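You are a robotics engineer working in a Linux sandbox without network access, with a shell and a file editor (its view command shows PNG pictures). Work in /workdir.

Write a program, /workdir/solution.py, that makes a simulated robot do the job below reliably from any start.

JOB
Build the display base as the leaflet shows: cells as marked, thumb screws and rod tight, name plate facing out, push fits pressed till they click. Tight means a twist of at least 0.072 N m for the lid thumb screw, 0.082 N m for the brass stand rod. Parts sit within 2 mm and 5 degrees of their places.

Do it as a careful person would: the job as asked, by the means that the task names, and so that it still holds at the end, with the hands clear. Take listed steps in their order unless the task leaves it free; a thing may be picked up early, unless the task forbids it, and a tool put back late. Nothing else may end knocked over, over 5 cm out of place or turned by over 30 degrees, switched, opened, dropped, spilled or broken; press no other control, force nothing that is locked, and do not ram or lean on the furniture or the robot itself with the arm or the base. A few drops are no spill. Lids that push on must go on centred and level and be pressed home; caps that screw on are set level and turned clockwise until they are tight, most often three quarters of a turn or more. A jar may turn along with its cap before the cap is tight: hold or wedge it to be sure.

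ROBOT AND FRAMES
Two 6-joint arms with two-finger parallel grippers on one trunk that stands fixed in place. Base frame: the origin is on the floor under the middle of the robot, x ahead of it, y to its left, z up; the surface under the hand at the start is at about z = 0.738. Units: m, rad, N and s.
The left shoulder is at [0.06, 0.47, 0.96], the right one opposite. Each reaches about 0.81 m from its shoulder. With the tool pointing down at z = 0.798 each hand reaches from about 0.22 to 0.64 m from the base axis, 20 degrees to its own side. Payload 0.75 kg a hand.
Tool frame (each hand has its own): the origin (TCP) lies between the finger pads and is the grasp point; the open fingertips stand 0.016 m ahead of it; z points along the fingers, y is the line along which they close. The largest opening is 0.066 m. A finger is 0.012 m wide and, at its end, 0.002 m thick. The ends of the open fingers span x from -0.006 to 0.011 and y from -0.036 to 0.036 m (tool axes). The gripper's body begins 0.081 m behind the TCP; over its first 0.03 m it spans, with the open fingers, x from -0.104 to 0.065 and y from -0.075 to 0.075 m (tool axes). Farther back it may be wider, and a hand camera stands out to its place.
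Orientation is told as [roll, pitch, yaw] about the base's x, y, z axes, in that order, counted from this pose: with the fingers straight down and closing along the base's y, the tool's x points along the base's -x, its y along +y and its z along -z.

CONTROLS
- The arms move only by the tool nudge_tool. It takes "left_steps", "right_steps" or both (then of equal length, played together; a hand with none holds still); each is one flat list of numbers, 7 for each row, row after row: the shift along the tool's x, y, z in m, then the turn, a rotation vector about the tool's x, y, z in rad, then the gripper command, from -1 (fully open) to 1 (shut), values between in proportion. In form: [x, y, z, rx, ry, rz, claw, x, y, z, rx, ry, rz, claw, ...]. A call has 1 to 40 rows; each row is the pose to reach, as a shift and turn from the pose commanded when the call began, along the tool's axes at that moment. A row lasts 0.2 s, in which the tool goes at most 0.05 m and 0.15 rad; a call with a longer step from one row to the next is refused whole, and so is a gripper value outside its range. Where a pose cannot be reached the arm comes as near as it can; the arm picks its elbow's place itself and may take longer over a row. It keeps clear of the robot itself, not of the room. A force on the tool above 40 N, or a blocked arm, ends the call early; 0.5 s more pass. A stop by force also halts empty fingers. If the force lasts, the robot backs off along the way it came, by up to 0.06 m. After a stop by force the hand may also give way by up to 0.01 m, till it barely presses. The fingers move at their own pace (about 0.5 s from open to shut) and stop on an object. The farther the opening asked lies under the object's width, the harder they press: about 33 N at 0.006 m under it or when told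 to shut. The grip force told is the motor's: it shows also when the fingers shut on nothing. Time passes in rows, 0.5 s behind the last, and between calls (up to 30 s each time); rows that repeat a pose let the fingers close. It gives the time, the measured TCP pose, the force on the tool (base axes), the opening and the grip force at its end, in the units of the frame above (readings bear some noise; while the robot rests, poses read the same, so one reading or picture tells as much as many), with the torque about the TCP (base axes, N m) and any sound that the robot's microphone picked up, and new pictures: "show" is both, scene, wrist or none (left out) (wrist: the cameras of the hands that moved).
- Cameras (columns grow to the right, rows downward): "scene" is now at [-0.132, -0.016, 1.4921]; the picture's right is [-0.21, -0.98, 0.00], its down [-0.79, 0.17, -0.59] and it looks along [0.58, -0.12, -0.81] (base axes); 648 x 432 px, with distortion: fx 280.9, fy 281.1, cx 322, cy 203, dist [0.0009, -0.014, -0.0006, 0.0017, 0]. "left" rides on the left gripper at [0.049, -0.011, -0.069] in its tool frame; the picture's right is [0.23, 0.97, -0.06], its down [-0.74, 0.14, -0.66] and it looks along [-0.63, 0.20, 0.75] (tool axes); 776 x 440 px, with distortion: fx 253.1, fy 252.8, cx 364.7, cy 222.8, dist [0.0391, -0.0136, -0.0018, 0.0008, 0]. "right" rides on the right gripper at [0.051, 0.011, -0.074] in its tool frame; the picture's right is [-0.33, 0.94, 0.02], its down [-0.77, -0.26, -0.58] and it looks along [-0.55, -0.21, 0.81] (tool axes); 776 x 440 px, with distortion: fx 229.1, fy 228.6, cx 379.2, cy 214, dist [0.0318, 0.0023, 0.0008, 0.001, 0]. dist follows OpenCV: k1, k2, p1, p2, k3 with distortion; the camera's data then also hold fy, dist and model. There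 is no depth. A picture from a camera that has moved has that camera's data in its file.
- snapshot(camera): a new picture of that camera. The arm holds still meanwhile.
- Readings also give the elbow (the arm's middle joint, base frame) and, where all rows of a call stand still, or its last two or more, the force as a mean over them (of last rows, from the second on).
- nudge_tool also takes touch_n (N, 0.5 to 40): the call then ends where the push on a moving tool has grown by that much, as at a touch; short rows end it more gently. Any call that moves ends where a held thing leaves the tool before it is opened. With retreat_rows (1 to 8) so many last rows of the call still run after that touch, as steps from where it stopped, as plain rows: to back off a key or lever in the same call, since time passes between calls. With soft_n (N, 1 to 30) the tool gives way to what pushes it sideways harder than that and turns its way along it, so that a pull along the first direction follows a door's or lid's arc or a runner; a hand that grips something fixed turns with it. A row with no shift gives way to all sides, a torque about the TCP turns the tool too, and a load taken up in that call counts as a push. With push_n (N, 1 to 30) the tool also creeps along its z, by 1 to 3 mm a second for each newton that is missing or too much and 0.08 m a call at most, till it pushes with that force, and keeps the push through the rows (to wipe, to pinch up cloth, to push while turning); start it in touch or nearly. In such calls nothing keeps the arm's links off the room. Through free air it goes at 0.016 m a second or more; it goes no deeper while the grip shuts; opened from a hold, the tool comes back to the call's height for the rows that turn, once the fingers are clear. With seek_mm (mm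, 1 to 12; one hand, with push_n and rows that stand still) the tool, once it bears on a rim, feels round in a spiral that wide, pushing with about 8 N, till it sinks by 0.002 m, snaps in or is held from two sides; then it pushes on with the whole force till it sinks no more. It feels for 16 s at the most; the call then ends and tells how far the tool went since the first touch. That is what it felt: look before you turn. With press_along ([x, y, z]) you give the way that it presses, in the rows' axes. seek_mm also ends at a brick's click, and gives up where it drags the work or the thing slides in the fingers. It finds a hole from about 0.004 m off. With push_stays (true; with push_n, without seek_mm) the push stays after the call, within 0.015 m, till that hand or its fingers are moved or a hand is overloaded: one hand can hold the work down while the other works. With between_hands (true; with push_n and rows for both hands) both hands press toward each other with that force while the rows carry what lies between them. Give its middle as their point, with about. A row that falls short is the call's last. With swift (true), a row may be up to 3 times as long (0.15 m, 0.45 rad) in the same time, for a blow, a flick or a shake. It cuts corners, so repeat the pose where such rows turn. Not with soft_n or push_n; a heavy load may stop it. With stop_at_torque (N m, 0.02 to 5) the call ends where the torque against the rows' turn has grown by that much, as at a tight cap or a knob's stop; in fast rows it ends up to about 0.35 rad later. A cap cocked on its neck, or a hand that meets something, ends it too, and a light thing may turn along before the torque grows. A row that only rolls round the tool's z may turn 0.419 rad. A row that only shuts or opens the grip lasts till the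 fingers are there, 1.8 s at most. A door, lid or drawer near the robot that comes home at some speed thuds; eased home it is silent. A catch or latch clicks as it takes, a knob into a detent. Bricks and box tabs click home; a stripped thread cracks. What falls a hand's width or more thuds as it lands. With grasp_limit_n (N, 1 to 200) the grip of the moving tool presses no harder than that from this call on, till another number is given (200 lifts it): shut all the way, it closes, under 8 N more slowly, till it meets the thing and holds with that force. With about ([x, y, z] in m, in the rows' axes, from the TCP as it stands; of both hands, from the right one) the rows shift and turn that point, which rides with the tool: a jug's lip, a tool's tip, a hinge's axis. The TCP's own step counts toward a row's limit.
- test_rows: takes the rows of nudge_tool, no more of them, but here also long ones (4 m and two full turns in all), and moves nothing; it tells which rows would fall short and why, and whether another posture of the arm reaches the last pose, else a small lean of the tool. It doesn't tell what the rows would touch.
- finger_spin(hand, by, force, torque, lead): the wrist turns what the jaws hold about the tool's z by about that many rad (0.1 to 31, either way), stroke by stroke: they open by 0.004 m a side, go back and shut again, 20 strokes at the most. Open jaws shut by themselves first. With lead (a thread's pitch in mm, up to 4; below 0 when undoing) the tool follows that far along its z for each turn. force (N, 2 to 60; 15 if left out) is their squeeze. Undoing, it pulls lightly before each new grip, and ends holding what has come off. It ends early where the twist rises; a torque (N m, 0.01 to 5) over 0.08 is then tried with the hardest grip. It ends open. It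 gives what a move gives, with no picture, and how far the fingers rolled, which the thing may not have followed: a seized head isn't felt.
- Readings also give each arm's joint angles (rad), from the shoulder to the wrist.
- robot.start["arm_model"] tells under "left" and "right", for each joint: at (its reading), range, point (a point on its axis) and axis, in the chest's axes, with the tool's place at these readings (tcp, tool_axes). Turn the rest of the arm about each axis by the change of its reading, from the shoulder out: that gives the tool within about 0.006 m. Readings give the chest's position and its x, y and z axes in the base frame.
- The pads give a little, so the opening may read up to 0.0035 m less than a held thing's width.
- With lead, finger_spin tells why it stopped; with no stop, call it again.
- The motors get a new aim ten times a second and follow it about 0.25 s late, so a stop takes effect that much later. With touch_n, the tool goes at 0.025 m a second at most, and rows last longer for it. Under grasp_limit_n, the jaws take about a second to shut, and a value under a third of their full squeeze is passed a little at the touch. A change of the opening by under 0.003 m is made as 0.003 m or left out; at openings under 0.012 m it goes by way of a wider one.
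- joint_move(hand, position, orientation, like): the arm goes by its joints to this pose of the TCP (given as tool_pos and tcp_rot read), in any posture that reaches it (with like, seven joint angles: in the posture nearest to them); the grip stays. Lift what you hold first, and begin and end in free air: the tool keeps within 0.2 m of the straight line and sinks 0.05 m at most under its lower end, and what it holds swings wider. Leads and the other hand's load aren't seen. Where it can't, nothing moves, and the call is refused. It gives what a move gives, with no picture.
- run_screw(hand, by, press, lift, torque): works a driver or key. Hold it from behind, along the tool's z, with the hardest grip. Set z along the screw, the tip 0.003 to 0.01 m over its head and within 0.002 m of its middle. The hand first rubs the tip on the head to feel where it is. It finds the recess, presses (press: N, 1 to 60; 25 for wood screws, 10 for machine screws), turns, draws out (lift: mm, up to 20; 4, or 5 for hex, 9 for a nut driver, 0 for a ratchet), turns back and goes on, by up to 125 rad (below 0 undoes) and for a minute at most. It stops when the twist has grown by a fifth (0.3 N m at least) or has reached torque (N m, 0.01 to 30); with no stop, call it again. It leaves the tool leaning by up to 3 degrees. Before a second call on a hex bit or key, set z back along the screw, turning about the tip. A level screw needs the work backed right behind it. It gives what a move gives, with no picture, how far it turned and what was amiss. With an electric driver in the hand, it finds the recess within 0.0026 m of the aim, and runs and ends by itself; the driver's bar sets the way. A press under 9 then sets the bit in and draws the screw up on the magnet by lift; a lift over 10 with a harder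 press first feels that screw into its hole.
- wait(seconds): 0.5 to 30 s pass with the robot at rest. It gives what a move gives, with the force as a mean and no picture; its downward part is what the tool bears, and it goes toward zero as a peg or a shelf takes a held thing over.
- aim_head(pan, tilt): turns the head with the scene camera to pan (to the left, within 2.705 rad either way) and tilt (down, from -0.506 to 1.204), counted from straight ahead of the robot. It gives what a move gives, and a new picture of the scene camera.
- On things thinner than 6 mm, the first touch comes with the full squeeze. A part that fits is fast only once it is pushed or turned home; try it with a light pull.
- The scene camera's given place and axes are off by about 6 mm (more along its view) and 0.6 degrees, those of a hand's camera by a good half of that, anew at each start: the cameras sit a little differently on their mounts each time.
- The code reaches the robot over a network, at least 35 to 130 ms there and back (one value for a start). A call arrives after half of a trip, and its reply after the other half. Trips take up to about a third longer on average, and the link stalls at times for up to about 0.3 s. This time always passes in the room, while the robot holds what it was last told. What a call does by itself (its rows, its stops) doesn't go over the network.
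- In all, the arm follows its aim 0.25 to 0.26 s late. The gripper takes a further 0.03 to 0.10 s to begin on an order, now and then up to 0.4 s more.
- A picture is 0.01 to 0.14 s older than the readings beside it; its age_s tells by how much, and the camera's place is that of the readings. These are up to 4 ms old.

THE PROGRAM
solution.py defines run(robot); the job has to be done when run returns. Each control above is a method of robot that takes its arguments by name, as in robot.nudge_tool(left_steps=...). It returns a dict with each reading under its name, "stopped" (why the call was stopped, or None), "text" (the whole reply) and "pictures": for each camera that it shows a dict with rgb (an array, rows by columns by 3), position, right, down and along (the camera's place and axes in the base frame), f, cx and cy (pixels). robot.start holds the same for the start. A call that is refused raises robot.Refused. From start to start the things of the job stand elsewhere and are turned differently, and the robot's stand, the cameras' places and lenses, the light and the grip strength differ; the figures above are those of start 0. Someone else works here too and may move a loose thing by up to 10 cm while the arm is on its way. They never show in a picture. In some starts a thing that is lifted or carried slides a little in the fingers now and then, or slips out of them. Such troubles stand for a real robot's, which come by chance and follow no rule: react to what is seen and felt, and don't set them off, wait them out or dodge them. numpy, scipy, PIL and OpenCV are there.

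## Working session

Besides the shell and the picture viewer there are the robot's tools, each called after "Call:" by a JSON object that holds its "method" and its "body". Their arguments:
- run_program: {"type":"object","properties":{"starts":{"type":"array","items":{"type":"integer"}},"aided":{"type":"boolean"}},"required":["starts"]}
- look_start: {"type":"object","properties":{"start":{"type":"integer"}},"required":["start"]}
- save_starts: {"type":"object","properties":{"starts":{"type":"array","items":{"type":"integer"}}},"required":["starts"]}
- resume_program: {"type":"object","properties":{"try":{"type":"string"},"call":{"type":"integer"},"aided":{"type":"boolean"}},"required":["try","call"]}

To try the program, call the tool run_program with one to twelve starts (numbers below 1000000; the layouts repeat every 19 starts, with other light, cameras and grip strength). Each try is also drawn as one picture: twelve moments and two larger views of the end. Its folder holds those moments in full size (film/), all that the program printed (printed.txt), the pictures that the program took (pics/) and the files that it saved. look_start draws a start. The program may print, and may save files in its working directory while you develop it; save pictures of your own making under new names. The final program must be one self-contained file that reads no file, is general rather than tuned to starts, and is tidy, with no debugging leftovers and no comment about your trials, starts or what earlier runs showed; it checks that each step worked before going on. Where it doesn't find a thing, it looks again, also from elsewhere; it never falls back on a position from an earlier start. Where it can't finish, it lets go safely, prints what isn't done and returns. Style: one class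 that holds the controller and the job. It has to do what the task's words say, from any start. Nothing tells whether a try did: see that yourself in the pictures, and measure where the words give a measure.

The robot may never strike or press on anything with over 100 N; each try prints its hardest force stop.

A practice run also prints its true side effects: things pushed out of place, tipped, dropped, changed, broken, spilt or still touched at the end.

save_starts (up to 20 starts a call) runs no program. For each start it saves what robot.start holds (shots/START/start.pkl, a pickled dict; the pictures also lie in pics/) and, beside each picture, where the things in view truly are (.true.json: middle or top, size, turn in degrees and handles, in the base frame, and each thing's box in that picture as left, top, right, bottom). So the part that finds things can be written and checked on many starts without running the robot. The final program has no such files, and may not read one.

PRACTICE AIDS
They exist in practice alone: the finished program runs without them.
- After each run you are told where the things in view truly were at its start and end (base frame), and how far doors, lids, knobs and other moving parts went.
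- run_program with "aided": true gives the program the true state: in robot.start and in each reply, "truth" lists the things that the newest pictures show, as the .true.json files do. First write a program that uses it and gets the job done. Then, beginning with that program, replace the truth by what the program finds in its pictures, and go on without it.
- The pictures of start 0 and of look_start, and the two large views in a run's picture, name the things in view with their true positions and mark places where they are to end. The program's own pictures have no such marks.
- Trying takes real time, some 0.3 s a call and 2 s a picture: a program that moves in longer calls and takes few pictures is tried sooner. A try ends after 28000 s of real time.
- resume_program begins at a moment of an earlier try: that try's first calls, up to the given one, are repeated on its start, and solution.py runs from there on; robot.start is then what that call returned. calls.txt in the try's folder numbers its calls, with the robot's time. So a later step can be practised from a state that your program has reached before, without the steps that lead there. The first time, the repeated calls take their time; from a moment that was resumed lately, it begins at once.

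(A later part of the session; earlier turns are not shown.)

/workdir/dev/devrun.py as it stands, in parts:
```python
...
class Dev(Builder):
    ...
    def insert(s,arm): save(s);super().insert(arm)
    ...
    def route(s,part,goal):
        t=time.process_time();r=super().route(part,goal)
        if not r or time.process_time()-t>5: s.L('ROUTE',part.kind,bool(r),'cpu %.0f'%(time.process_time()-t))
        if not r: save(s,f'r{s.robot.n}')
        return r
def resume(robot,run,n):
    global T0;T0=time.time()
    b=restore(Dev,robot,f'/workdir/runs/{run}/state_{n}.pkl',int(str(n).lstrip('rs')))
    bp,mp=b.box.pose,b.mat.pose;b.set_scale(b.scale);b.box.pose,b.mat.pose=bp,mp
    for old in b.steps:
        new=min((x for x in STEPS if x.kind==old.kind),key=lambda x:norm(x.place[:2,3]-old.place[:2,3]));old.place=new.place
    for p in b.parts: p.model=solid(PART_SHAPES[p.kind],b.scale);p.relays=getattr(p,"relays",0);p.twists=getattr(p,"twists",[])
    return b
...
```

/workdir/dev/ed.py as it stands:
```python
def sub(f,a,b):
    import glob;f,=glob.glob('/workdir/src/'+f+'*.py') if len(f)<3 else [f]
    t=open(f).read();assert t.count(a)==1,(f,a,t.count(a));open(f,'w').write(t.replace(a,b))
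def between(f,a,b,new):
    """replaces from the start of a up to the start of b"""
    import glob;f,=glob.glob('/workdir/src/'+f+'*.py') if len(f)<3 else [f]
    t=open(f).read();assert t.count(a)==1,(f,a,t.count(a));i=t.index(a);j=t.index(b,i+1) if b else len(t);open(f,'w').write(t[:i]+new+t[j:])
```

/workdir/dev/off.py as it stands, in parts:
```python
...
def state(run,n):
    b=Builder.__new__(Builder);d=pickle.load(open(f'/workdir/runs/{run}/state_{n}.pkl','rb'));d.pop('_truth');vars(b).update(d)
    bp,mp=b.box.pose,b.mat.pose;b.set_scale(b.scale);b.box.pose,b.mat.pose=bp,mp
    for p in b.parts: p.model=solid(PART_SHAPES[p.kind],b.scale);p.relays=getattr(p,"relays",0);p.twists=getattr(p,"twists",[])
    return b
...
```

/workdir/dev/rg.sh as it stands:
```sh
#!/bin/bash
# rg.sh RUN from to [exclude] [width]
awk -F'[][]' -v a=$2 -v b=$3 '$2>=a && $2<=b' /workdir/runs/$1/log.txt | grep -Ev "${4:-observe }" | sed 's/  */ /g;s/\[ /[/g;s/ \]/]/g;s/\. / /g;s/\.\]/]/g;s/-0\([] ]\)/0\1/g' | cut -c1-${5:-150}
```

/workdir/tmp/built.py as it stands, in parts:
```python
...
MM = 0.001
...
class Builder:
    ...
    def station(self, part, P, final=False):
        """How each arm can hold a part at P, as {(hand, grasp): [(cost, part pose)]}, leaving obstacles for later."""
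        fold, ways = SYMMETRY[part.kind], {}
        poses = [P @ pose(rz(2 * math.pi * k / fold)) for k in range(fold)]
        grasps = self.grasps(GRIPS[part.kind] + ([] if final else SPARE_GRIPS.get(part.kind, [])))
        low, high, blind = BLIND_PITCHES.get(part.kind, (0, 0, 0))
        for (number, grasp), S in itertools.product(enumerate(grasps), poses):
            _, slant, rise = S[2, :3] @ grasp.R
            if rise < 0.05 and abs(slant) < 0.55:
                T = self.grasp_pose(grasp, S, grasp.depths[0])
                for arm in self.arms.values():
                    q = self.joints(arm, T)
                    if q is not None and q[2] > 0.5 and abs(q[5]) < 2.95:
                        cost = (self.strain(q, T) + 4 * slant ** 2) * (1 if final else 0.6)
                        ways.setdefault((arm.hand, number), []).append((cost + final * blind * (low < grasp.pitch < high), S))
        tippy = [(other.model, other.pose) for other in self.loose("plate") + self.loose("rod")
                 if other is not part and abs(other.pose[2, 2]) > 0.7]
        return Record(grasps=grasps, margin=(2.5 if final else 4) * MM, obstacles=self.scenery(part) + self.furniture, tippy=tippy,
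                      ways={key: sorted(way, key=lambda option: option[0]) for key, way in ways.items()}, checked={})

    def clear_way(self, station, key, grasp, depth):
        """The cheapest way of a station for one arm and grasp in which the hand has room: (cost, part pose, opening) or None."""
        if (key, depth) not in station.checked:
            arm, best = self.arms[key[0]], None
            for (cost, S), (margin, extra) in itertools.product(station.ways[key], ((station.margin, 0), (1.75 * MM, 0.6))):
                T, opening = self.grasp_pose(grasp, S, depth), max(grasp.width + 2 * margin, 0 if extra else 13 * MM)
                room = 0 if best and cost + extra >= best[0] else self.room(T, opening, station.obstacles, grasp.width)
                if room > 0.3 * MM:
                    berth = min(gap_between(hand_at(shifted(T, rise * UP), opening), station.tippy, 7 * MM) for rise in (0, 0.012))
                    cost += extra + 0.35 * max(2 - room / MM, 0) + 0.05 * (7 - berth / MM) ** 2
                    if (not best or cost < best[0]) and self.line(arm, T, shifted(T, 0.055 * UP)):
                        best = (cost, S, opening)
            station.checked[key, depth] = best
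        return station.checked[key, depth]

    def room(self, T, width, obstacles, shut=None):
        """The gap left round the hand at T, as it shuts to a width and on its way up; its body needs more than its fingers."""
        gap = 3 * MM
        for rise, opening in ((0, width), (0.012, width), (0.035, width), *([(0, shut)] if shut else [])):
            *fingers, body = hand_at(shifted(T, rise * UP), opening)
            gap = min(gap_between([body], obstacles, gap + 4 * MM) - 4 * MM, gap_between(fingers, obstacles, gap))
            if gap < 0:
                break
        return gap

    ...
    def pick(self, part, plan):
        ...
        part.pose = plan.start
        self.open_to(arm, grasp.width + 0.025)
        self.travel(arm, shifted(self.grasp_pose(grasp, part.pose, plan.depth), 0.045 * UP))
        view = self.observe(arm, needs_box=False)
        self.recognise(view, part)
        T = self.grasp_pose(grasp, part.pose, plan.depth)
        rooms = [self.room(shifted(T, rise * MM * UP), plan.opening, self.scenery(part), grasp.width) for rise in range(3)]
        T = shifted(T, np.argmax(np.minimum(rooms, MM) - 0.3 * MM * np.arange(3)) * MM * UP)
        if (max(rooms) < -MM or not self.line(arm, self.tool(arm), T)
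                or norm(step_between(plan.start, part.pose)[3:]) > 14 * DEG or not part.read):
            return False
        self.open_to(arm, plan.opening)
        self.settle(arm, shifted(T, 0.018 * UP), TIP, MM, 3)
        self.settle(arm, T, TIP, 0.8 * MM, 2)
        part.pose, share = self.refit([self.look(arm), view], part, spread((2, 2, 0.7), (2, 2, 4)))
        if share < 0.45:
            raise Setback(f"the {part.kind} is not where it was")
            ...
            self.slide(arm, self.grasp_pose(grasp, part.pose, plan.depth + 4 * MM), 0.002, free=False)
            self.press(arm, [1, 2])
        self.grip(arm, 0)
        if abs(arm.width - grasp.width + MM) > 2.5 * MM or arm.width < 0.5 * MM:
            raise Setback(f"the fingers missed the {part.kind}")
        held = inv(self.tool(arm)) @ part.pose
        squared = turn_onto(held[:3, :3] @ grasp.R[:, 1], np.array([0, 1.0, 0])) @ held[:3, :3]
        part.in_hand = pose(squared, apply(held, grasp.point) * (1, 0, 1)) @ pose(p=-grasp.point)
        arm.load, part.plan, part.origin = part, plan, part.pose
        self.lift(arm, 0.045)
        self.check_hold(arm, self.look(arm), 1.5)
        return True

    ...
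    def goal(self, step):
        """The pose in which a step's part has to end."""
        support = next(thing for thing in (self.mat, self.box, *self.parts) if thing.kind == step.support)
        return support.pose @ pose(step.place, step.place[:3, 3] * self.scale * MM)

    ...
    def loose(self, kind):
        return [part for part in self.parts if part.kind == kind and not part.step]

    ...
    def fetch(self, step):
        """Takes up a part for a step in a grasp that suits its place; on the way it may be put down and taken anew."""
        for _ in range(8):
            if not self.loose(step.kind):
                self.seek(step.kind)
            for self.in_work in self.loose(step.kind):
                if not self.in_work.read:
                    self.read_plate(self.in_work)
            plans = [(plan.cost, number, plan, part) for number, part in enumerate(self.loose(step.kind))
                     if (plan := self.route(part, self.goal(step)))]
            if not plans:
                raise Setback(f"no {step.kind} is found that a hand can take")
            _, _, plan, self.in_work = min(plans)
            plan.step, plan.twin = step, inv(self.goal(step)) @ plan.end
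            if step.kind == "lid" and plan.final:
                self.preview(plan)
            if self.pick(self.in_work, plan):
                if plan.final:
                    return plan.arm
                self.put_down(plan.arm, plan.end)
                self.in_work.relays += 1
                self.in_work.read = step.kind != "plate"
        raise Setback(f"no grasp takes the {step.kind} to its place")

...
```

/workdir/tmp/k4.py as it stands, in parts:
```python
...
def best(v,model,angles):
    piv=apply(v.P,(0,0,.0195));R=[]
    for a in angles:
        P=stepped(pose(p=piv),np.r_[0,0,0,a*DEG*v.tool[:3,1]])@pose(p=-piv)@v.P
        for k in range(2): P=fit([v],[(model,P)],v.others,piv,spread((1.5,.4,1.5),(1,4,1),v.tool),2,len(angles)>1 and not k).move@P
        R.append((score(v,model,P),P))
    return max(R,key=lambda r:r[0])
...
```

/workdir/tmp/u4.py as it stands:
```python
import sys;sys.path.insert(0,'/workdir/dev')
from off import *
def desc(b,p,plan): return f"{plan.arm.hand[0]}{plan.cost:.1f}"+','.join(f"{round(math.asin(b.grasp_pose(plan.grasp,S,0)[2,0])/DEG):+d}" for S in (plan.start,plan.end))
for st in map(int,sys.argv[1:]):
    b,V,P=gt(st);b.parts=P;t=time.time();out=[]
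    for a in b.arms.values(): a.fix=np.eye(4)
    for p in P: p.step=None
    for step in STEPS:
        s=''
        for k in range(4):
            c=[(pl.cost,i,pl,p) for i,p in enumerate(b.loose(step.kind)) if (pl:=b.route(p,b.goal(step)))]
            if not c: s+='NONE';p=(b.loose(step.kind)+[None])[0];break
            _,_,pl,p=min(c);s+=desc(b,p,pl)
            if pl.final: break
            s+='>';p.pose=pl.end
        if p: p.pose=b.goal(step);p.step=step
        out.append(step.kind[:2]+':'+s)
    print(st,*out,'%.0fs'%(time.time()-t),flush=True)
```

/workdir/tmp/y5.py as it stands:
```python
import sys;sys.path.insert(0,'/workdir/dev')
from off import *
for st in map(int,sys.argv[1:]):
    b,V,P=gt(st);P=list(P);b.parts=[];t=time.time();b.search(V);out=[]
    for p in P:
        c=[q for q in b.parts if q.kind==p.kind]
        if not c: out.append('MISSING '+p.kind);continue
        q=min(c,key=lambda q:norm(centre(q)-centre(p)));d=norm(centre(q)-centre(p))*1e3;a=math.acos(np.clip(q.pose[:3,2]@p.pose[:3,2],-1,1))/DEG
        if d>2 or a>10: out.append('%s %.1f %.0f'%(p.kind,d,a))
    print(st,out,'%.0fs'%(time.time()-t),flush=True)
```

```bash
cd /workdir && cat src/m_motion.py
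```

```text
# ---------------------------------------------------------------- the controller

DROOP = np.array([0, 2.6, 2.3, 12, 5, 0]) / 1000
FRICTION = np.array([2.7, 3.4, 7, 2.5, 2.6, 3.6]) / 1000
LOAD_FRICTION = np.array([0, 1.45, 0, 2.7, 3.6, 0]) / 1000
OPENING = 0.066
STIFFNESS = np.array([130.0, 265, 227, 78, 44, 10])
PATIENCE = 8
TRUNK_EDGE = (0.18, 0.86)
PARK = {"left": (0.24, 0.44, 1.03), "right": (0.24, -0.52, 1.03)}
# What is learnt of an arm: its base (shift, turn), joint zeros, sag, camera mount (shift, turn) and the kit's scale.
ERROR_SIZES = np.r_[[12 * MM] * 3, 0.1 * DEG, 0.1 * DEG, 0.8 * DEG, np.array([1.5, 0.7, 0.7, 3, 2, 3]) * DEG,
                    0, 0.0005, 0.0015, 0.005, 0.005, 0, [5 * MM] * 3, [0.5 * DEG] * 3, 0.015]


class Setback(Exception):
    """A step did not work out."""


class Builder:
    """The controller and the job. All poses are in the frame of the kit unless they are named as read."""

    def __init__(self, robot):
        self.robot = robot
        self.arms = {hand: Record(hand=hand, claw=-1.0, load=None, errors=np.zeros(len(ERROR_SIZES)),
                                  sizes=ERROR_SIZES.copy(), sightings=[], doubt=np.diag(ERROR_SIZES),
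                                  fix=np.eye(4), trim=np.zeros((3, 6)), parked=False, astray=False) for hand in HANDS}
        self.steps, self.parts, self.furniture, self.in_work = copy.deepcopy(STEPS), [], [], None
        self.random = np.random.default_rng(0)
        self.take(robot.start)

    # ------------------------------------------------------------ readings

    def take(self, reply):
        for arm in self.arms.values():
            arm.read = read_pose(reply, arm.hand)
            arm.q = joints_for(arm.hand, arm.read)
            arm.width = reply[arm.hand + "_width"]
            arm.wrench = np.r_[reply[arm.hand + "_wrist_force"], reply[arm.hand + "_moment"]]
        return self.listen(reply)

    def listen(self, reply):
        """Notes which push fit has clicked home or come off again: that of the part in work, or else the one next to it."""
        work, heard = self.in_work, " ".join(re.findall(r"^heard.*", reply.get("text", ""), re.MULTILINE))
        for sound in re.findall("snap|click|pop", heard):
            parts = [part for part in self.parts
                     if part.kind in PRESSES and (part.step or part is work) and part.fast == (sound == "pop")]
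            gaps = [-1 if part is work else gap_between([(work.model, work.pose)], [(part.model, part.pose)], 1) for part in parts]
            if parts:
                parts[np.argmin(gaps)].fast = sound != "pop"
        return reply

    def base(self, errors):
        """The robot's base frame, as seen from the kit."""
        return stepped(np.eye(4), errors[:6]) @ inv(self.kit)

    def tool(self, arm, q=None, errors=None):
        """Where the tool truly is when the joints read q."""
        q, errors = arm.q if q is None else q, arm.errors if errors is None else errors
        return arm.fix @ self.base(errors) @ forward(arm.hand, q + errors[6:12] + errors[12:18] * weight_torques(q))

    def joints(self, arm, T):
        """The readings at which the tool truly is at T, or None where it can't get."""
        T = inv(arm.fix @ self.base(arm.errors)) @ T
        q = joints_for(arm.hand, T) - arm.errors[6:12]
        q = q - arm.errors[12:18] * weight_torques(q)
        q[5] = wrap(q[5])
        if T[0, 3] < 0.42 and (apply(forward(arm.hand, q), HAND_BODY.frame[::7])[:, ::2] < TRUNK_EDGE).all(1).any():
            return None
        return q if (q > JOINT_LOW).all() and (q < JOINT_HIGH).all() else None

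    def mount(self, arm, errors=None):
        """The hand camera's pose in the tool's frame."""
        return stepped(arm.mount, (arm.errors if errors is None else errors)[18:24])

    # ------------------------------------------------------------ moving

    def jump(self, arm, T):
        """Moves in free air to a pose as read; afterwards the commanded pose is known."""
        orientation = Rotation.from_matrix(T[:3, :3] @ POINTING_DOWN).as_euler("xyz")
        self.take(self.robot.joint_move(hand=arm.hand, position=T[:3, 3].tolist(), orientation=orientation.tolist()))
        arm.aim, arm.astray = joints_for(arm.hand, T), False

    def send(self, arm, aims, swift=False):
        """Commands joint angles one after the other, in as many rows and calls as it takes."""
        rows = [arm.aim]
        for aim in aims:
            step = step_between(forward(arm.hand, rows[-1]), forward(arm.hand, aim))
            count = int(max(norm(step[:3]) / 0.045, norm(step[3:]) / (0.42 if swift else 0.14))) + 1
            rows += list(np.linspace(rows[-1], aim, count + 1)[1:])
        for first in range(1, len(rows), 40):
            back = inv(forward(arm.hand, arm.aim))
            steps = [np.r_[step_between(np.eye(4), back @ forward(arm.hand, row)), arm.claw] for row in rows[first:first + 40]]
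            reply = self.take(self.robot.nudge_tool(**{arm.hand + "_steps": np.ravel(steps).tolist()}, swift=swift))
            arm.aim = rows[first:first + 40][-1]
            if reply["stopped"]:
                self.halted(self.arms.values(), f"the {arm.hand} arm was {reply['stopped']}")

    def halted(self, arms, reason):
        """After a move that was cut short the commanded poses are known only roughly."""
        for arm in arms:
            arm.aim, arm.astray = self.resting_aim(arm.q), True
        raise Setback(reason)

    def resting_aim(self, q, way=0):
        """The command that holds the joints at q, on the verge of moving in the given directions."""
        torques = weight_torques(q)
        return q - DROOP * torques + way * (FRICTION + LOAD_FRICTION * abs(torques))

    def follow(self, arm, path, free=True, swift=False):
        """Leads the joints along a path, the commands running ahead by the friction last felt in free air."""
        start, aims, joints = arm.q, [], np.arange(6)
        arm.trim *= np.exp(-abs(path[-1] - start) / 0.05)
        for before, q in zip([start, *path], path):
            moving = (abs(path[-1] - start) > 0.0003) | (abs(q - before) > 0.0003)
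            way = np.sign(q - before).astype(int) * moving
            aims.append(self.resting_aim(q, way) + arm.trim[way, joints])
        self.send(arm, aims + aims[-1:], swift)
        if free:
            miss = step_between(arm.read, forward(arm.hand, path[-1]))
            if norm(miss[:3]) > 0.012 or norm(miss[3:]) > 0.1:
                self.halted([arm], f"the {arm.hand} arm fell short")
            arm.trim[way, joints] += 0.7 * abs(way) * np.clip(path[-1] - arm.q, -0.008, 0.008)
            arm.trim[0] = arm.trim[way, joints]

    def bear(self, arm, path, forces, point=TIP, swift=False):
        """Leads the joints along a path while a point of the tool bears on the work with the given forces (N)."""
        if any(q is None for q in path):
            raise Setback(f"the {arm.hand} arm can't reach that far")
        aims, ways = [], np.sign(np.diff(path, axis=0, prepend=path[:1])) * (np.ptp(path, axis=0) > 0.001)
        for way, q, force in zip(ways, path, np.array(forces) @ self.base(arm.errors)[:3, :3]):
            T, jacobian = arm_frames(arm.hand, q + arm.errors[6:12])
            torques = np.r_[force, np.cross(T[:3, :3] @ point, force)] @ jacobian
            aims.append(self.resting_aim(q, way) + arm.trim[0] + torques / STIFFNESS)
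        self.send(arm, aims + aims[-1:], swift)

    def press(self, arm, forces):
        """Leans straight down on what the hand touches, with one force after the other (N)."""
        self.bear(arm, [arm.q] * len(forces), -np.outer(forces, UP))

    def eased(self, arm, corners, speed=0.04):
        """Rows along a line of joint angles, starting and ending gently; speed is in m a row."""
        corners = np.array(corners)
        lengths = [max(norm(step[:3]), 0.3 * norm(step[3:]), 1e-6)
                   for step in (arm_frames(arm.hand, (a + b) / 2)[1] @ (b - a) for a, b in zip(corners, corners[1:]))]
        marks = np.r_[0, np.cumsum(lengths)]
        left, rows = 0.0, []
        while left < marks[-1]:
            rows.append([np.interp(marks[-1] - left, marks, joint) for joint in corners.T])
            left += min(speed, 0.0015 + 0.7 * left, 0.004 + 0.5 * (marks[-1] - left))
        return list(np.array(rows[::-1]))

    def line(self, arm, A, B):
        """Joint angles along the straight way from one pose of the tool to another, or None."""
        step = step_between(A, B)
        count = int(max(norm(step[:3]) / 0.01, norm(step[3:]) / 0.1)) + 1
        path = [self.joints(arm, stepped(A, step * k / count)) for k in range(1, count + 1)]
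        if any(q is None for q in path) or abs(np.diff(path, axis=0)).max(initial=0) > 1:
            return None
        return path

    def slide(self, arm, T, speed=0.02, **options):
        """Moves the tool straight to a pose nearby."""
        path = self.line(arm, self.tool(arm), T)
        if path is None or abs(path[0] - arm.q).max() > 1:
            raise Setback(f"the {arm.hand} arm can't reach that far")
        self.follow(arm, self.eased(arm, [arm.q, *path], speed), **options)

    def settle(self, arm, T, point, tolerance, tries):
        """Brings a point of the tool over its place at T; small misses are left to the wrist, which sticks least."""
        lever = pose(p=point)
        for _ in range(tries):
            now = self.tool(arm) @ lever
            miss = step_between(now, T @ lever)
            if norm(miss[:3]) > 2.5 * MM or norm(miss[3:]) > 1.2 * DEG:
                self.slide(arm, T)
            elif norm(miss[:2]) > tolerance:
                slopes = np.array([step_between(now, self.tool(arm, arm.q + 0.001 * joint) @ lever) for joint in np.eye(6)[3:]])
                weights = np.array([1, 1, 0.1, 0.02, 0.02, 0.04])
                change = 0.001 * np.linalg.lstsq((slopes * weights).T, miss * weights, rcond=None)[0]
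                self.follow(arm, [arm.q + np.r_[0, 0, 0, change]])
            else:
                return

    # ------------------------------------------------------------ keeping clear

    def scenery(self, *without):
        """All that stands on the table, as (model, pose) pairs."""
        held = [arm.load for arm in self.arms.values()]
        return [(thing.model, thing.pose) for thing in (self.mat, self.box, *self.parts)
                if not any(thing is other for other in (*without, *held))]

    def clearance(self, arm, T, limit):
        """How near the hand and its load come to anything, with the tool at T."""
        movers = hand_at(T, arm.width)
        if arm.load:
            movers.append((arm.load.model, T @ arm.load.in_hand))
        return gap_between(movers, self.scenery() + self.furniture, limit)

    def raised(self, arm, T, height):
        """Joint angles along a way from T up to a height, drawn in toward the shoulder where the arm is too short."""
        rise = max(height - T[2, 3], 0)
        inward = unit((apply(self.base(arm.errors), SHOULDER[arm.hand]) - T[:3, 3]) * (1, 1, 0))
        for pull in (0, 0.2, 0.5, -0.4):
            path = self.line(arm, T, shifted(T, rise * (UP + pull * inward))) if rise else []
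            if path is not None:
                return path
        return None

    def travel(self, arm, T):
        """Takes the tool to a pose in free air, over whatever stands between; away from its ends the way needs more room."""
        if arm.astray and self.clearance(arm, self.tool(arm), 0.02) > 0.015:
            self.jump(arm, forward(arm.hand, self.resting_aim(arm.q)))
        if norm(self.tool(arm)[:3, 3] - T[:3, 3]) > 0.1:
            arm.fix = np.eye(4)
        goal, here = self.joints(arm, T), self.tool(arm)
        if goal is None:
            raise Setback(f"the {arm.hand} arm can't reach that far")
        enough = min(self.clearance(arm, end, 0.025) for end in (here, T)) - 2 * MM
        routes = []
        for height in (0, 0.09, 0.13, 0.17, 0.22, 0.27, 0.33):
            up, down = self.raised(arm, here, height), self.raised(arm, T, height)
            if up is None or down is None:
                continue
            up, down = [arm.q, *up], [*down[::-1], goal]
            across = np.linspace(up[-1], down[0], int(abs((up[-1] - down[0]) * (3, 3, 3, 1.5, 1.5, 0.7)).max() / 0.1) + 3)
            poses = np.array([self.tool(arm, q) for q in [*across, *up[::2], *down[::2]]])
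            gaps = np.array([self.clearance(arm, P, 0.025) for P in poses])
            away = np.minimum(*(norm((poses - end)[:, :3, 3]) for end in (here, T))) * (np.arange(len(poses)) < len(across))
            if gaps.min() >= min(enough, 6 * MM):
                routes.append(((gaps - np.minimum(enough + 0.3 * away, 0.023)).min(), [*up, *across[1:-1], *down]))
                if routes[-1][0] >= 0:
                    break
        if not routes:
            raise Setback(f"the {arm.hand} arm finds no free way")
        arm.parked = False
        self.follow(arm, self.eased(arm, max(routes, key=lambda route: route[0])[1]))

    def park(self, arm):
        if not arm.parked:
            self.travel(arm, inv(self.kit) @ pose(POINTING_DOWN, PARK[arm.hand]))
            arm.parked = True

    def call_up(self, arm):
        """Gives the table to one arm, or to none."""
        for other in self.arms.values():
            if other is not arm:
                self.park(other)
        return arm
```

```bash
cd /workdir && export OMP_NUM_THREADS=1 OPENBLAS_NUM_THREADS=1 && grep -n 'JOINT_LOW =\|JOINT_HIGH =\|JOINT_LOW,' src/*.py; grep -c nerve src/*.py | tr '\n' ' '; PYTHONPATH=dev python - <<'E'
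from ed import *
sub('m','''        self.random = np.random.default_rng(0)
''','''        self.random, self.squeeze = np.random.default_rng(0), 0.0
''')
sub('o','''                room = 0 if best and cost + extra >= best[0] else self.room(T, opening, station.obstacles, grasp.width)
                if room > 0.3 * MM:
''','''                room = -1 if best and cost + extra >= best[0] else self.room(T, opening, station.obstacles, grasp.width)
                if room > 0.3 * MM - self.squeeze:
''')
sub('o','''            if gap < 0:
                break
''','''            if gap < -self.squeeze:
                break
''')
sub('o','''q is not None and q[2] > 0.5 and abs(q[5]) < 2.95''','''q is not None and q[2] > 0.5 - 0.04 * self.squeeze / MM and abs(q[5]) < 2.95''')
sub('p','''        if (max(rooms) < -MM or not''','''        if (max(rooms) < -MM - self.squeeze or not''')
sub('p','''        arm.load, part.plan, part.origin = part, plan, part.pose
''','''        arm.load, part.plan, part.origin, self.squeeze = part, plan, part.pose, 0.0
''')
sub('s','''        """Takes up a part for a step in a grasp that suits its place; on the way it may be put down and taken anew."""
''','''        """Takes up a part for a step in a grasp that suits its place; on the way it may be put down and taken anew.

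        Each time that no grasp has room, the hand's margins are squeezed a little more."""
''')
sub('s','''            if not plans:
''','''            if not plans:
                self.squeeze = min(self.squeeze + 1.5 * MM * bool(self.loose(step.kind)), 4.5 * MM)
''')
E
sed -i 's/^    bp,mp=b.box.pose,b.mat.pose;b.set_scale/    b.squeeze=getattr(b,"squeeze",0.)\n&/' dev/off.py; grep -n -A14 '^def resume' dev/devrun.py; grep -n '__new__\|Builder(' dev/*.py tmp/u4.py tmp/y5.py | head
cat > tmp/nr2.py <<'E'
import sys,time;sys.path.insert(0,'/workdir/dev')
from off import *
for run,n,kind in (('045_start105','r763','mount'),('045_start105','r772','mount'),('045_start101','r206','flasher')):
  for sq in (1.5,3):
    b=state(run,n);p=b.loose(kind)[0];b.squeeze=sq*MM;t=time.time()
    pl=b.route(p,b.goal(next(s for s in b.steps if s.kind==kind)))
    print(run,n,sq,pl and (round(pl.cost,2),pl.final,pl.arm.hand,pl.grasp.pitch,round(pl.grasp.width*1e3),pl.depth*1e3),round(time.time()-t,1))
E
python tmp/nr2.py
```

```text
src/a_geom.py:104:JOINT_LOW = np.array([-3.0, -1.7, 0.42, -2.6, 0.2, -3.03])
src/a_geom.py:105:JOINT_HIGH = np.array([3.0, 1.2, 2.9, 2.6, 2.15, 3.03])
src/a_geom.py:0 src/b_solid.py:0 src/c_models.py:0 src/d_vision.py:0 src/e_find.py:0 src/m_motion.py:0 src/n_look.py:0 src/o_plan.py:0 src/p_handle.py:0 src/q_seat.py:0 src/r_screw.py:0 src/s_job.py:0 96:def resume(robot,run,n):
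97-    global T0;T0=time.time()
98-    b=restore(Dev,robot,f'/workdir/runs/{run}/state_{n}.pkl',int(str(n).lstrip('rs')))
99-    bp,mp=b.box.pose,b.mat.pose;b.set_scale(b.scale);b.box.pose,b.mat.pose=bp,mp
100-    for old in b.steps:
101-        new=min((x for x in STEPS if x.kind==old.kind),key=lambda x:norm(x.place[:2,3]-old.place[:2,3]));old.place=new.place
102-    for p in b.parts: p.model=solid(PART_SHAPES[p.kind],b.scale);p.relays=getattr(p,"relays",0);p.twists=getattr(p,"twists",[])
103-    return b
104-START=int(os.getcwd().split('start')[-1]) if 'start' in os.getcwd() else 0
105-def go(b,f=None,skip=(),patience=3,limit=5400):
106-    m.PATIENCE=patience;failed=[]
107-    try:
108-        if not b.parts: b.take_stock()
109-        b.steps=[x for x in b.steps if x.kind not in skip]
110-        if f: f()
dev/hooks.py:34:    b=cls.__new__(cls);d=pickle.load(open(path,'rb'));b.robot=Proxy(robot,n);b.robot.truth=d.pop('_truth');vars(b).update(d);return b
dev/mock.py:23:    L=truths(st);b=m.Builder(m.Record(start=pickle.load(open(f'/workdir/shots/{st}/start.pkl','rb'))));b.kit,s=true_kit(m,L);b.set_scale(s)
dev/mock.py:26:    np=m.np;b=m.Builder.__new__(m.Builder);d=pickle.load(open(f'/workdir/runs/{run}/state_{name}.pkl','rb'));d.pop('_truth');vars(b).update(d);b.set_scale(b.scale)
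dev/off.py:28:    b=Builder.__new__(Builder);d=pickle.load(open(f'/workdir/runs/{run}/state_{n}.pkl','rb'));d.pop('_truth');vars(b).update(d)
045_start105 r763 1.5 None 13.0
045_start105 r763 3 (np.float64(2.93), True, 'right', np.float64(-45.0), 30, np.float64(6.0)) 1.0
045_start105 r772 1.5 (np.float64(2.02), True, 'right', np.float64(-45.0), 30, np.float64(6.0)) 0.8
045_start105 r772 3 (np.float64(2.02), True, 'right', np.float64(-45.0), 30, np.float64(6.0)) 0.9
045_start101 r206 1.5 (np.float64(3.84), False, 'left', np.float64(-37.5), 24, np.float64(0.5)) 1.7
045_start101 r206 3 (np.float64(3.84), False, 'left', np.float64(-37.5), 24, np.float64(0.5)) 1.9
```

```bash
cd /workdir && PYTHONPATH=dev python - <<'E'
from ed import *
sub('o','''q is not None and q[2] > 0.5 - 0.04 * self.squeeze / MM and abs(q[5]) < 2.95''','''q is not None and (q[2] > 0.5 or self.squeeze) and abs(q[5]) < 2.95''')
E
sed -i 's/^    bp,mp=b.box.pose,b.mat.pose;b.set_scale/    b.squeeze=getattr(b,"squeeze",0.)\n&/' dev/devrun.py; grep -c squeeze dev/devrun.py dev/off.py; bash dev/rg.sh 045_start103 530 590 'observe' 170 | tail -75
```

```text
dev/devrun.py:1
dev/off.py:1
[530] follow r 7 to [220.4 -122.8 70.9] miss [-0.4 0.6 -0.7 -0.2 0.1 0.1] F [-0.9 0.7 -5.6]
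[531] held plate 0.88 65 [-0.8 -0.2 0.9 0.5 -1.1 0.1] crop 106
[532] follow r 30 to [-35.9 -41.5 95.2] miss [0.4 -0.8 -1 -0.2 0.1 -0.2] F [-3.2 -2.8 1.4]
[533] held plate 0.89 66 [-0.1 0.4 0.8 -2.2 1.5 -0.1] crop 107
[534] follow r 5 to [-35.6 -41.6 71.4] miss [0.3 0.3 -1.7 -0.2 -0.4 0] F [2 0.8 1.3]
[535] held plate 0.85 66 [-0.1 -0.4 -0.1 1.8 -0.6 0.1] crop 108
[536] follow r 3 to [-34.8 -40.1 71] miss [1 1.6 1 0.3 0 0.1] F [-5.2 -5.5 0.7]
[537] follow r 1 to [-35.1 -42.6 71.2] miss [0.5 -1 0.2 -0.3 -0.1 -0.1] F [-0.7 -0.6 -1.3]
[538] follow r 1 to [-35.5 -41.1 71.2] miss [0.1 0.5 0 0 -0.1 0.3] F [-1.5 -1.5 -0.1]
[538] >> above [0.1 0.5 11.8 -0.1 0.1 0.3] w 1.6 F [-1.5 -1.5 -0.1] 
[539] follow r 5 to [-35.7 -41.9 61.9] miss [0.1 -0.3 -0.7 -0.2 0.1 0.3] F [0.3 -0.7 2.2]
[540] follow r 3 to [-36.1 -41.5 58.7] miss [-0.4 0.1 1.3 -0.1 0.1 0.3] F [-0.7 -0.3 4.6]
[541] follow r 3 to [-36.3 -41.1 58.4] miss [-0.6 0.5 4.2 0.1 0.1 0.3] F [-1.8 -1.2 10.3]
[541] >> lowered [-0.6 0.6 -1 0.1 0.1 0.3] w 1.6 F [-1.8 -1.2 10.3] 
[542] >> press_home 6 [-0.6 0.6 -1 0.1 0.1 0.3] w 1.6 F [-3.5 -5.3 12] 
[543] >> press_home 9 [-0.7 0.7 -1 0.1 0.1 0.3] w 1.6 F [-6.5 -5.3 16.5] 
[544] >> press_home 11 [-0.7 0.7 -1 0.1 0.1 0.3] w 1.6 F [-2.2 -2.6 19.1] 
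[545] >> press 1 [-0.6 0.7 -0.9 0.1 0.1 0.2] w 1.6 F [-2.8 -1.4 2.7] 
[546] held plate 0.84 43 [0 0 0 0 -0.3 0] crop 109
[546] ENTERED True [-0.6 0.5 -1.1 0.1 0.2 0.3] TRUE [-34.7 -37.4 43] yaw -89.0 tilt 0 box [0.437, -0.18] -89.0
[547] grip 13.0 -> 12.5 0.0
[548] follow r 6 to [-36.8 -40.5 93.4] miss [-0.5 0.5 0 0 -0.1 0.1] F [-0.4 0.1 -4.1]
[549] grip 50.0 -> 49.7 0.1
[550] follow r 18 to [-35.1 -74.6 93.6] miss [0.5 1.5 0 0 0 0.3] F [1.1 1.9 3.6]
[552] follow r 20 to [-17.8 -29.1 100.9] miss [0 1.7 0.3 0 -0.1 0.1] F [1.8 1.2 1.4]
[553] fit plate 0.98 170 [-0.1 0.1 -0.5 0.6 0.2 0.1] crop 110
[553] SEATED True [-0.1 0.2 0.3] tilt 0.6 TRUE [-34.7 -37.4 43] yaw -89.0 tilt 0 box [0.437, -0.18] -89.0
[553] ===== 12 rod t 1534 sim 1114
[553] ROUTE rod True cpu 12
[553] PICK rod right cost 2.16 True [0 0 46.6] 9.0 tilt [-53, -52] at [-322.6 46.5 1.5]
[554] follow r 25 to [-319.9 44.6 100.5] miss [-0.6 -0.8 -0.1 0 0 0.2] F [1.4 2.2 2.8]
[555] fit rod 0.94 148 [-1.3 1.1 0.3 0.6 -0.1 0] crop 111
[556] follow r 6 to [-320.7 46.6 71.8] miss [-0.2 0 -2.1 -0.3 -0.1 0.2] F [-8.7 -10.2 3.2]
[557] follow r 5 to [-320.6 47.2 55.2] miss [0 0.7 -0.7 0.1 0.1 0] F [-1.9 -2 1.7]
[558] fit rod 0.95 311 [-0.1 0.2 0.5 0.2 0.4 0] crop 112
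[559] grip 0.0 -> 9.9 33.1
[560] follow r 7 to [-316.2 40.9 54.5] miss [4.3 -5.4 -44.3 -1.9 -2.6 0.4] F [17.9 24.9 -15]
[561] held rod 0.87 130 [2 0.1 -2.7 0.2 -5.3 -0.2] crop 113
[562] TEXT stopped in row 6 (right hand): the force on the tool passed its limit at 40 N (the readings are from after the stop); the commanded pose is now the measured on
[562] follow r 24 to [-309.8 30.2 59.6] miss [-310.3 35.6 -66.7 -4.1 0.4 92.7] F [3 3.4 -1.5]
[562] SETBACK the right arm was stopped in row 6 (right hand): the force on the tool passed its limit at 40 N (the readings are from after the stop); the commanded pose i
[562] ENTERED False [-310.3 32.5 -12.7 -4.1 0.4 92.7] TRUE [-322.5 56 70] yaw -84.0 tilt 1 box [0.427, -0.193] -87.0
[563] follow r 6 to [-308 29.9 87.8] miss [1.8 -0.3 -6.8 -0.8 -0.3 -0.1] F [2 1.8 -5.5]
[563] SETBACK the right arm can't reach that far travel<insert<put_down<put_back<free_hands<recover<build
[564] follow r 6 to [-306.3 29.4 114.5] miss [1.7 -0.5 -8.4 -0.7 -0.4 0.1] F [1.9 0.9 -5]
[566] follow r 32 to [307.2 -53.1 49.2] miss [0.5 -0.8 -0.7 -0.1 -0.2 0] F [-3.2 1.2 2.3]
[567] held rod 0.88 188 [1.5 0 -1.5 -0.1 -5.2 0.1] crop 114
[568] follow r 6 to [307.2 -51.9 33.4] miss [0.3 0.3 -0.4 -0.4 0 -0.2] F [-2.6 2.5 2.8]
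[569] follow r 7 to [308 -51.5 13.6] miss [1 0.7 6.3 0.9 0.7 -0.6] F [-11.7 0.1 23.2]
[570] >> press 0 [300 -39.4 7] w 10.1 F [-0.4 0.8 1.3]
[571] grip 16.0 -> 16.1 0.2
[572] follow r 6 to [309.9 -51.8 49.2] miss [0.7 -0.4 -0.9 -0.1 0.2 -0.4] F [2.9 -2.1 -5]
[573] follow r 26 to [335.8 -211.6 282.6] miss [0.1 -0.4 -0.4 0 0 0.3] F [0.9 -0.6 -3.7]
[574] follow r 16 to [311.5 -65.1 190.6] miss [-0.3 0.1 -0.5 0 0.1 0.2] F [-4.3 0.5 -0.7]
[576] follow r 20 to [331.3 -45.1 198.6] miss [0.3 0.4 -0.2 0 0.1 0.1] F [4.9 -0.5 0.3]
[578] follow r 34 to [328.8 -48 190.5] miss [0.2 -0.1 -0.2 -0.3 0.2 -0.2] F [-6.2 0 -0.9]
[579] SEARCH 3 [('rod', 323, -53, 5)]
[579] ===== 12 rod t 1604 sim 1187
[579] ROUTE rod True cpu 10
[579] PICK rod right cost 3.29 True [0 0 60.6] 3.5 tilt [15, -75] at [279.9 -8.1 4.7]
[580] follow r 20 to [327.3 -56.7 61.3] miss [1 0.4 0.1 0 -0.1 -0.3] F [4.9 -0.6 -3]
[581] fit rod 0.98 143 [-0.6 0.2 0 0.1 0.1 0.1] crop 115
[582] follow r 6 to [326.1 -56.9 35] miss [-0.3 -0.6 -0.2 0.1 -0.2 0] F [0.7 -0.6 3.9]
[583] follow r 5 to [325.9 -55.6 17] miss [-0.5 0.7 -0.3 0.2 -0.1 0.1] F [-2.8 0 1.8]
[584] follow r 1 to [325.9 -55.6 17] miss [-0.4 0.7 0.2 0.2 0.1 0.1] F [-0.1 0.1 -0.4]
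[585] fit rod 0.92 312 [-0.1 0.2 0 -0.1 -0.1 0.2] crop 116
[586] grip 0.0 -> 10.1 32.5
[587] follow r 7 to [325.7 -57.4 60.6] miss [-0.1 -0.9 -1.3 -0.3 0 0.1] F [-0.9 -0.4 -5.2]
[588] held rod 0.95 143 [-0.5 0 -0.8 -0.1 0.8 0.2] crop 117
[589] follow r 30 to [12.6 -25.2 140.3] miss [0.3 -0.4 -1.1 -0.4 -0.1 -0.1] F [-2.8 -3.7 1.1]
[590] held rod 0.91 141 [0.3 0 0.1 0 -0.8 0] crop 118
```

```bash
cd /workdir && bash dev/rg.sh 045_start101 790 870 'observe|follow|press 0|grip' 150 | tail -60
```

```text
[790] >> twist 2 [5.4 -4.6 118.3] w 9.9 F [-7.3 -5.6 5.9]
[790] NOTE 3.64 0.005 tip z 118.3 TRUE [0 0 83] yaw 50.0 tilt 0 box [0.451, -0.193] -92.0
[791] >> twist 2 [4.5 -5.6 117.7] w 9.9 F [2 2.5 -0.9]
[791] NOTE 3.64 0.057 tip z 117.7 TRUE [0 0 83] yaw -105.0 tilt 0 box [0.451, -0.193] -92.0
[792] >> twist 2 [4.7 -4.9 117.6] w 9.9 F [8 5.7 0.9]
[792] NOTE 3.64 0.046 tip z 117.6 TRUE [0 0 82] yaw 161.0 tilt 0 box [0.451, -0.193] -92.0
[796] fit rod 0.83 103 [0 0.3 -1.1 -0.2 0 0] crop 155
[798] >> twist 2 [5.7 -4.2 116.9] w 10.1 F [-3.8 -3.8 2.9]
[798] NOTE 2.57 0.055 tip z 116.9 TRUE [0 0 82] yaw 83.0 tilt 0 box [0.451, -0.193] -92.0
[799] >> twist 2 [2.7 -8.3 115.6] w 9.9 F [8.1 7.7 -0.5]
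[799] NOTE 2.57 0.093 tip z 115.6 TRUE [0 0 82] yaw 40.0 tilt 0 box [0.451, -0.193] -92.0
[804] fit rod 0.89 101 [0 0 -0.4 0 0 0] crop 156
[806] >> twist 2 [2.4 -6.9 115.9] w 10.1 F [-0.5 -1.2 1.6]
[806] NOTE 2.16 0.116 tip z 115.9 TRUE [0 0 82] yaw 39.0 tilt 0 box [0.451, -0.193] -92.0
[811] fit rod 0.88 101 [0 -0.1 -0.3 0.1 0 0] crop 157
[813] >> twist 2 [5.6 -4.6 115.3] w 10.1 F [-5.1 -4.2 2.3]
[813] NOTE 1.82 0.085 tip z 115.3 TRUE [0 0 82] yaw 39.0 tilt 0 box [0.451, -0.193] -92.0
[817] fit rod 0.88 101 [0 0 -0.2 0 0 0] crop 158
[819] >> twist 2 [4.9 -5 114.9] w 10.1 F [-6.6 -3.8 2.8]
[819] NOTE 1.6 0.052 tip z 114.9 TRUE [0 0 82] yaw 39.0 tilt 0 box [0.451, -0.193] -92.0
[820] >> twist 2 [3.8 -7.3 113.6] w 9.9 F [8 6.2 -0.2]
[820] NOTE 1.6 0.083 tip z 113.6 TRUE [0 0 82] yaw 38.0 tilt 0 box [0.451, -0.193] -92.0
[823] fit rod 0.87 101 [0 -0.1 -0.2 0.1 0 0] crop 159
[825] >> twist 2 [6 -4.8 115.6] w 10.1 F [-2.9 -1.2 2.8]
[825] NOTE 1.43 0.094 tip z 115.6 TRUE [0 0 82] yaw 38.0 tilt 0 box [0.451, -0.193] -92.0
[828] fit rod 0.85 101 [0 -0.1 -0.2 0.1 0 0] crop 160
[830] >> twist 2 [6 -4.3 115.5] w 9.9 F [-5.4 -3.5 5.8]
[830] NOTE 1.21 0.046 tip z 115.5 TRUE [0 0 82] yaw 38.0 tilt 0 box [0.451, -0.193] -92.0
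[831] >> twist 2 [5.7 -4.1 114.4] w 9.9 F [6 3.3 -0.2]
[831] NOTE 1.21 0.071 tip z 114.4 TRUE [0 0 82] yaw 38.0 tilt 0 box [0.451, -0.193] -92.0
[832] >> twist 2 [5.5 -4.9 113.7] w 10.1 F [4.2 2.8 0.2]
[832] NOTE 1.21 0.069 tip z 113.7 TRUE [0 0 82] yaw 37.0 tilt 0 box [0.451, -0.193] -92.0
[835] fit rod 0.90 103 [0 0 -0.1 0 0 0] crop 161
[837] >> twist 2 [2.4 -6.7 114.9] w 9.9 F [-4.2 -1.7 0.6]
[837] NOTE 1.1 0.137 tip z 114.9 TRUE [0 0 82] yaw 37.0 tilt 0 box [0.451, -0.193] -92.0
[841] fit rod 0.87 101 [0 -0.1 -0.1 0 0 0] crop 162
[843] >> twist 2 [2.5 -7 115.7] w 9.9 F [-1.3 0.4 0]
[843] NOTE 1.02 0.124 tip z 115.7 TRUE [0 -1 82] yaw 37.0 tilt 0 box [0.451, -0.193] -92.0
[847] fit rod 0.89 106 [0 -0.1 -0.1 0 0 0] crop 163
[849] >> twist 2 [-2.8 -11.5 114.5] w 6.3 F [-1.7 5 -2.7]
[849] NOTE 0.96 0.091 tip z 114.5 TRUE [0 0 82] yaw 37.0 tilt 0 box [0.45, -0.195] -92.0
[850] TEXT stopped in row 1 (right hand): the held thing left the tool; the commanded pose is now the measured one
[850] SETBACK the right arm was stopped in row 1 (right hand): the held thing left the tool; the commanded pose is now the measured one halted<send<be
[858] fit rod 0.87 69 [-0.4 -0.2 -5.9 0.2 -0.3 0] crop 164
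[858] SEATED True [-0.1 0 -1.3] tilt 0.4 TRUE [0 0 82] yaw 37.0 tilt 0 box [0.45, -0.196] -92.0
[858] SWING right 335 tilt 0 z 112
[862] fit rod 0.90 93 [0 0 0.3 0 0 0] crop 165
[864] >> twist 2 [7.7 -4.9 115.6] w 9.9 F [-1.1 0 1.9]
[864] NOTE -0.93 0.168 tip z 115.6 TRUE [0 0 82] yaw 28.0 tilt 0 box [0.45, -0.196] -92.0
[868] ===== 13 mount t 2861 sim 1852
[868] PICK mount right cost 0.21 True [0 0 16.2] 6.0 tilt [7, 7] at [-50.7 107 0.2]
```

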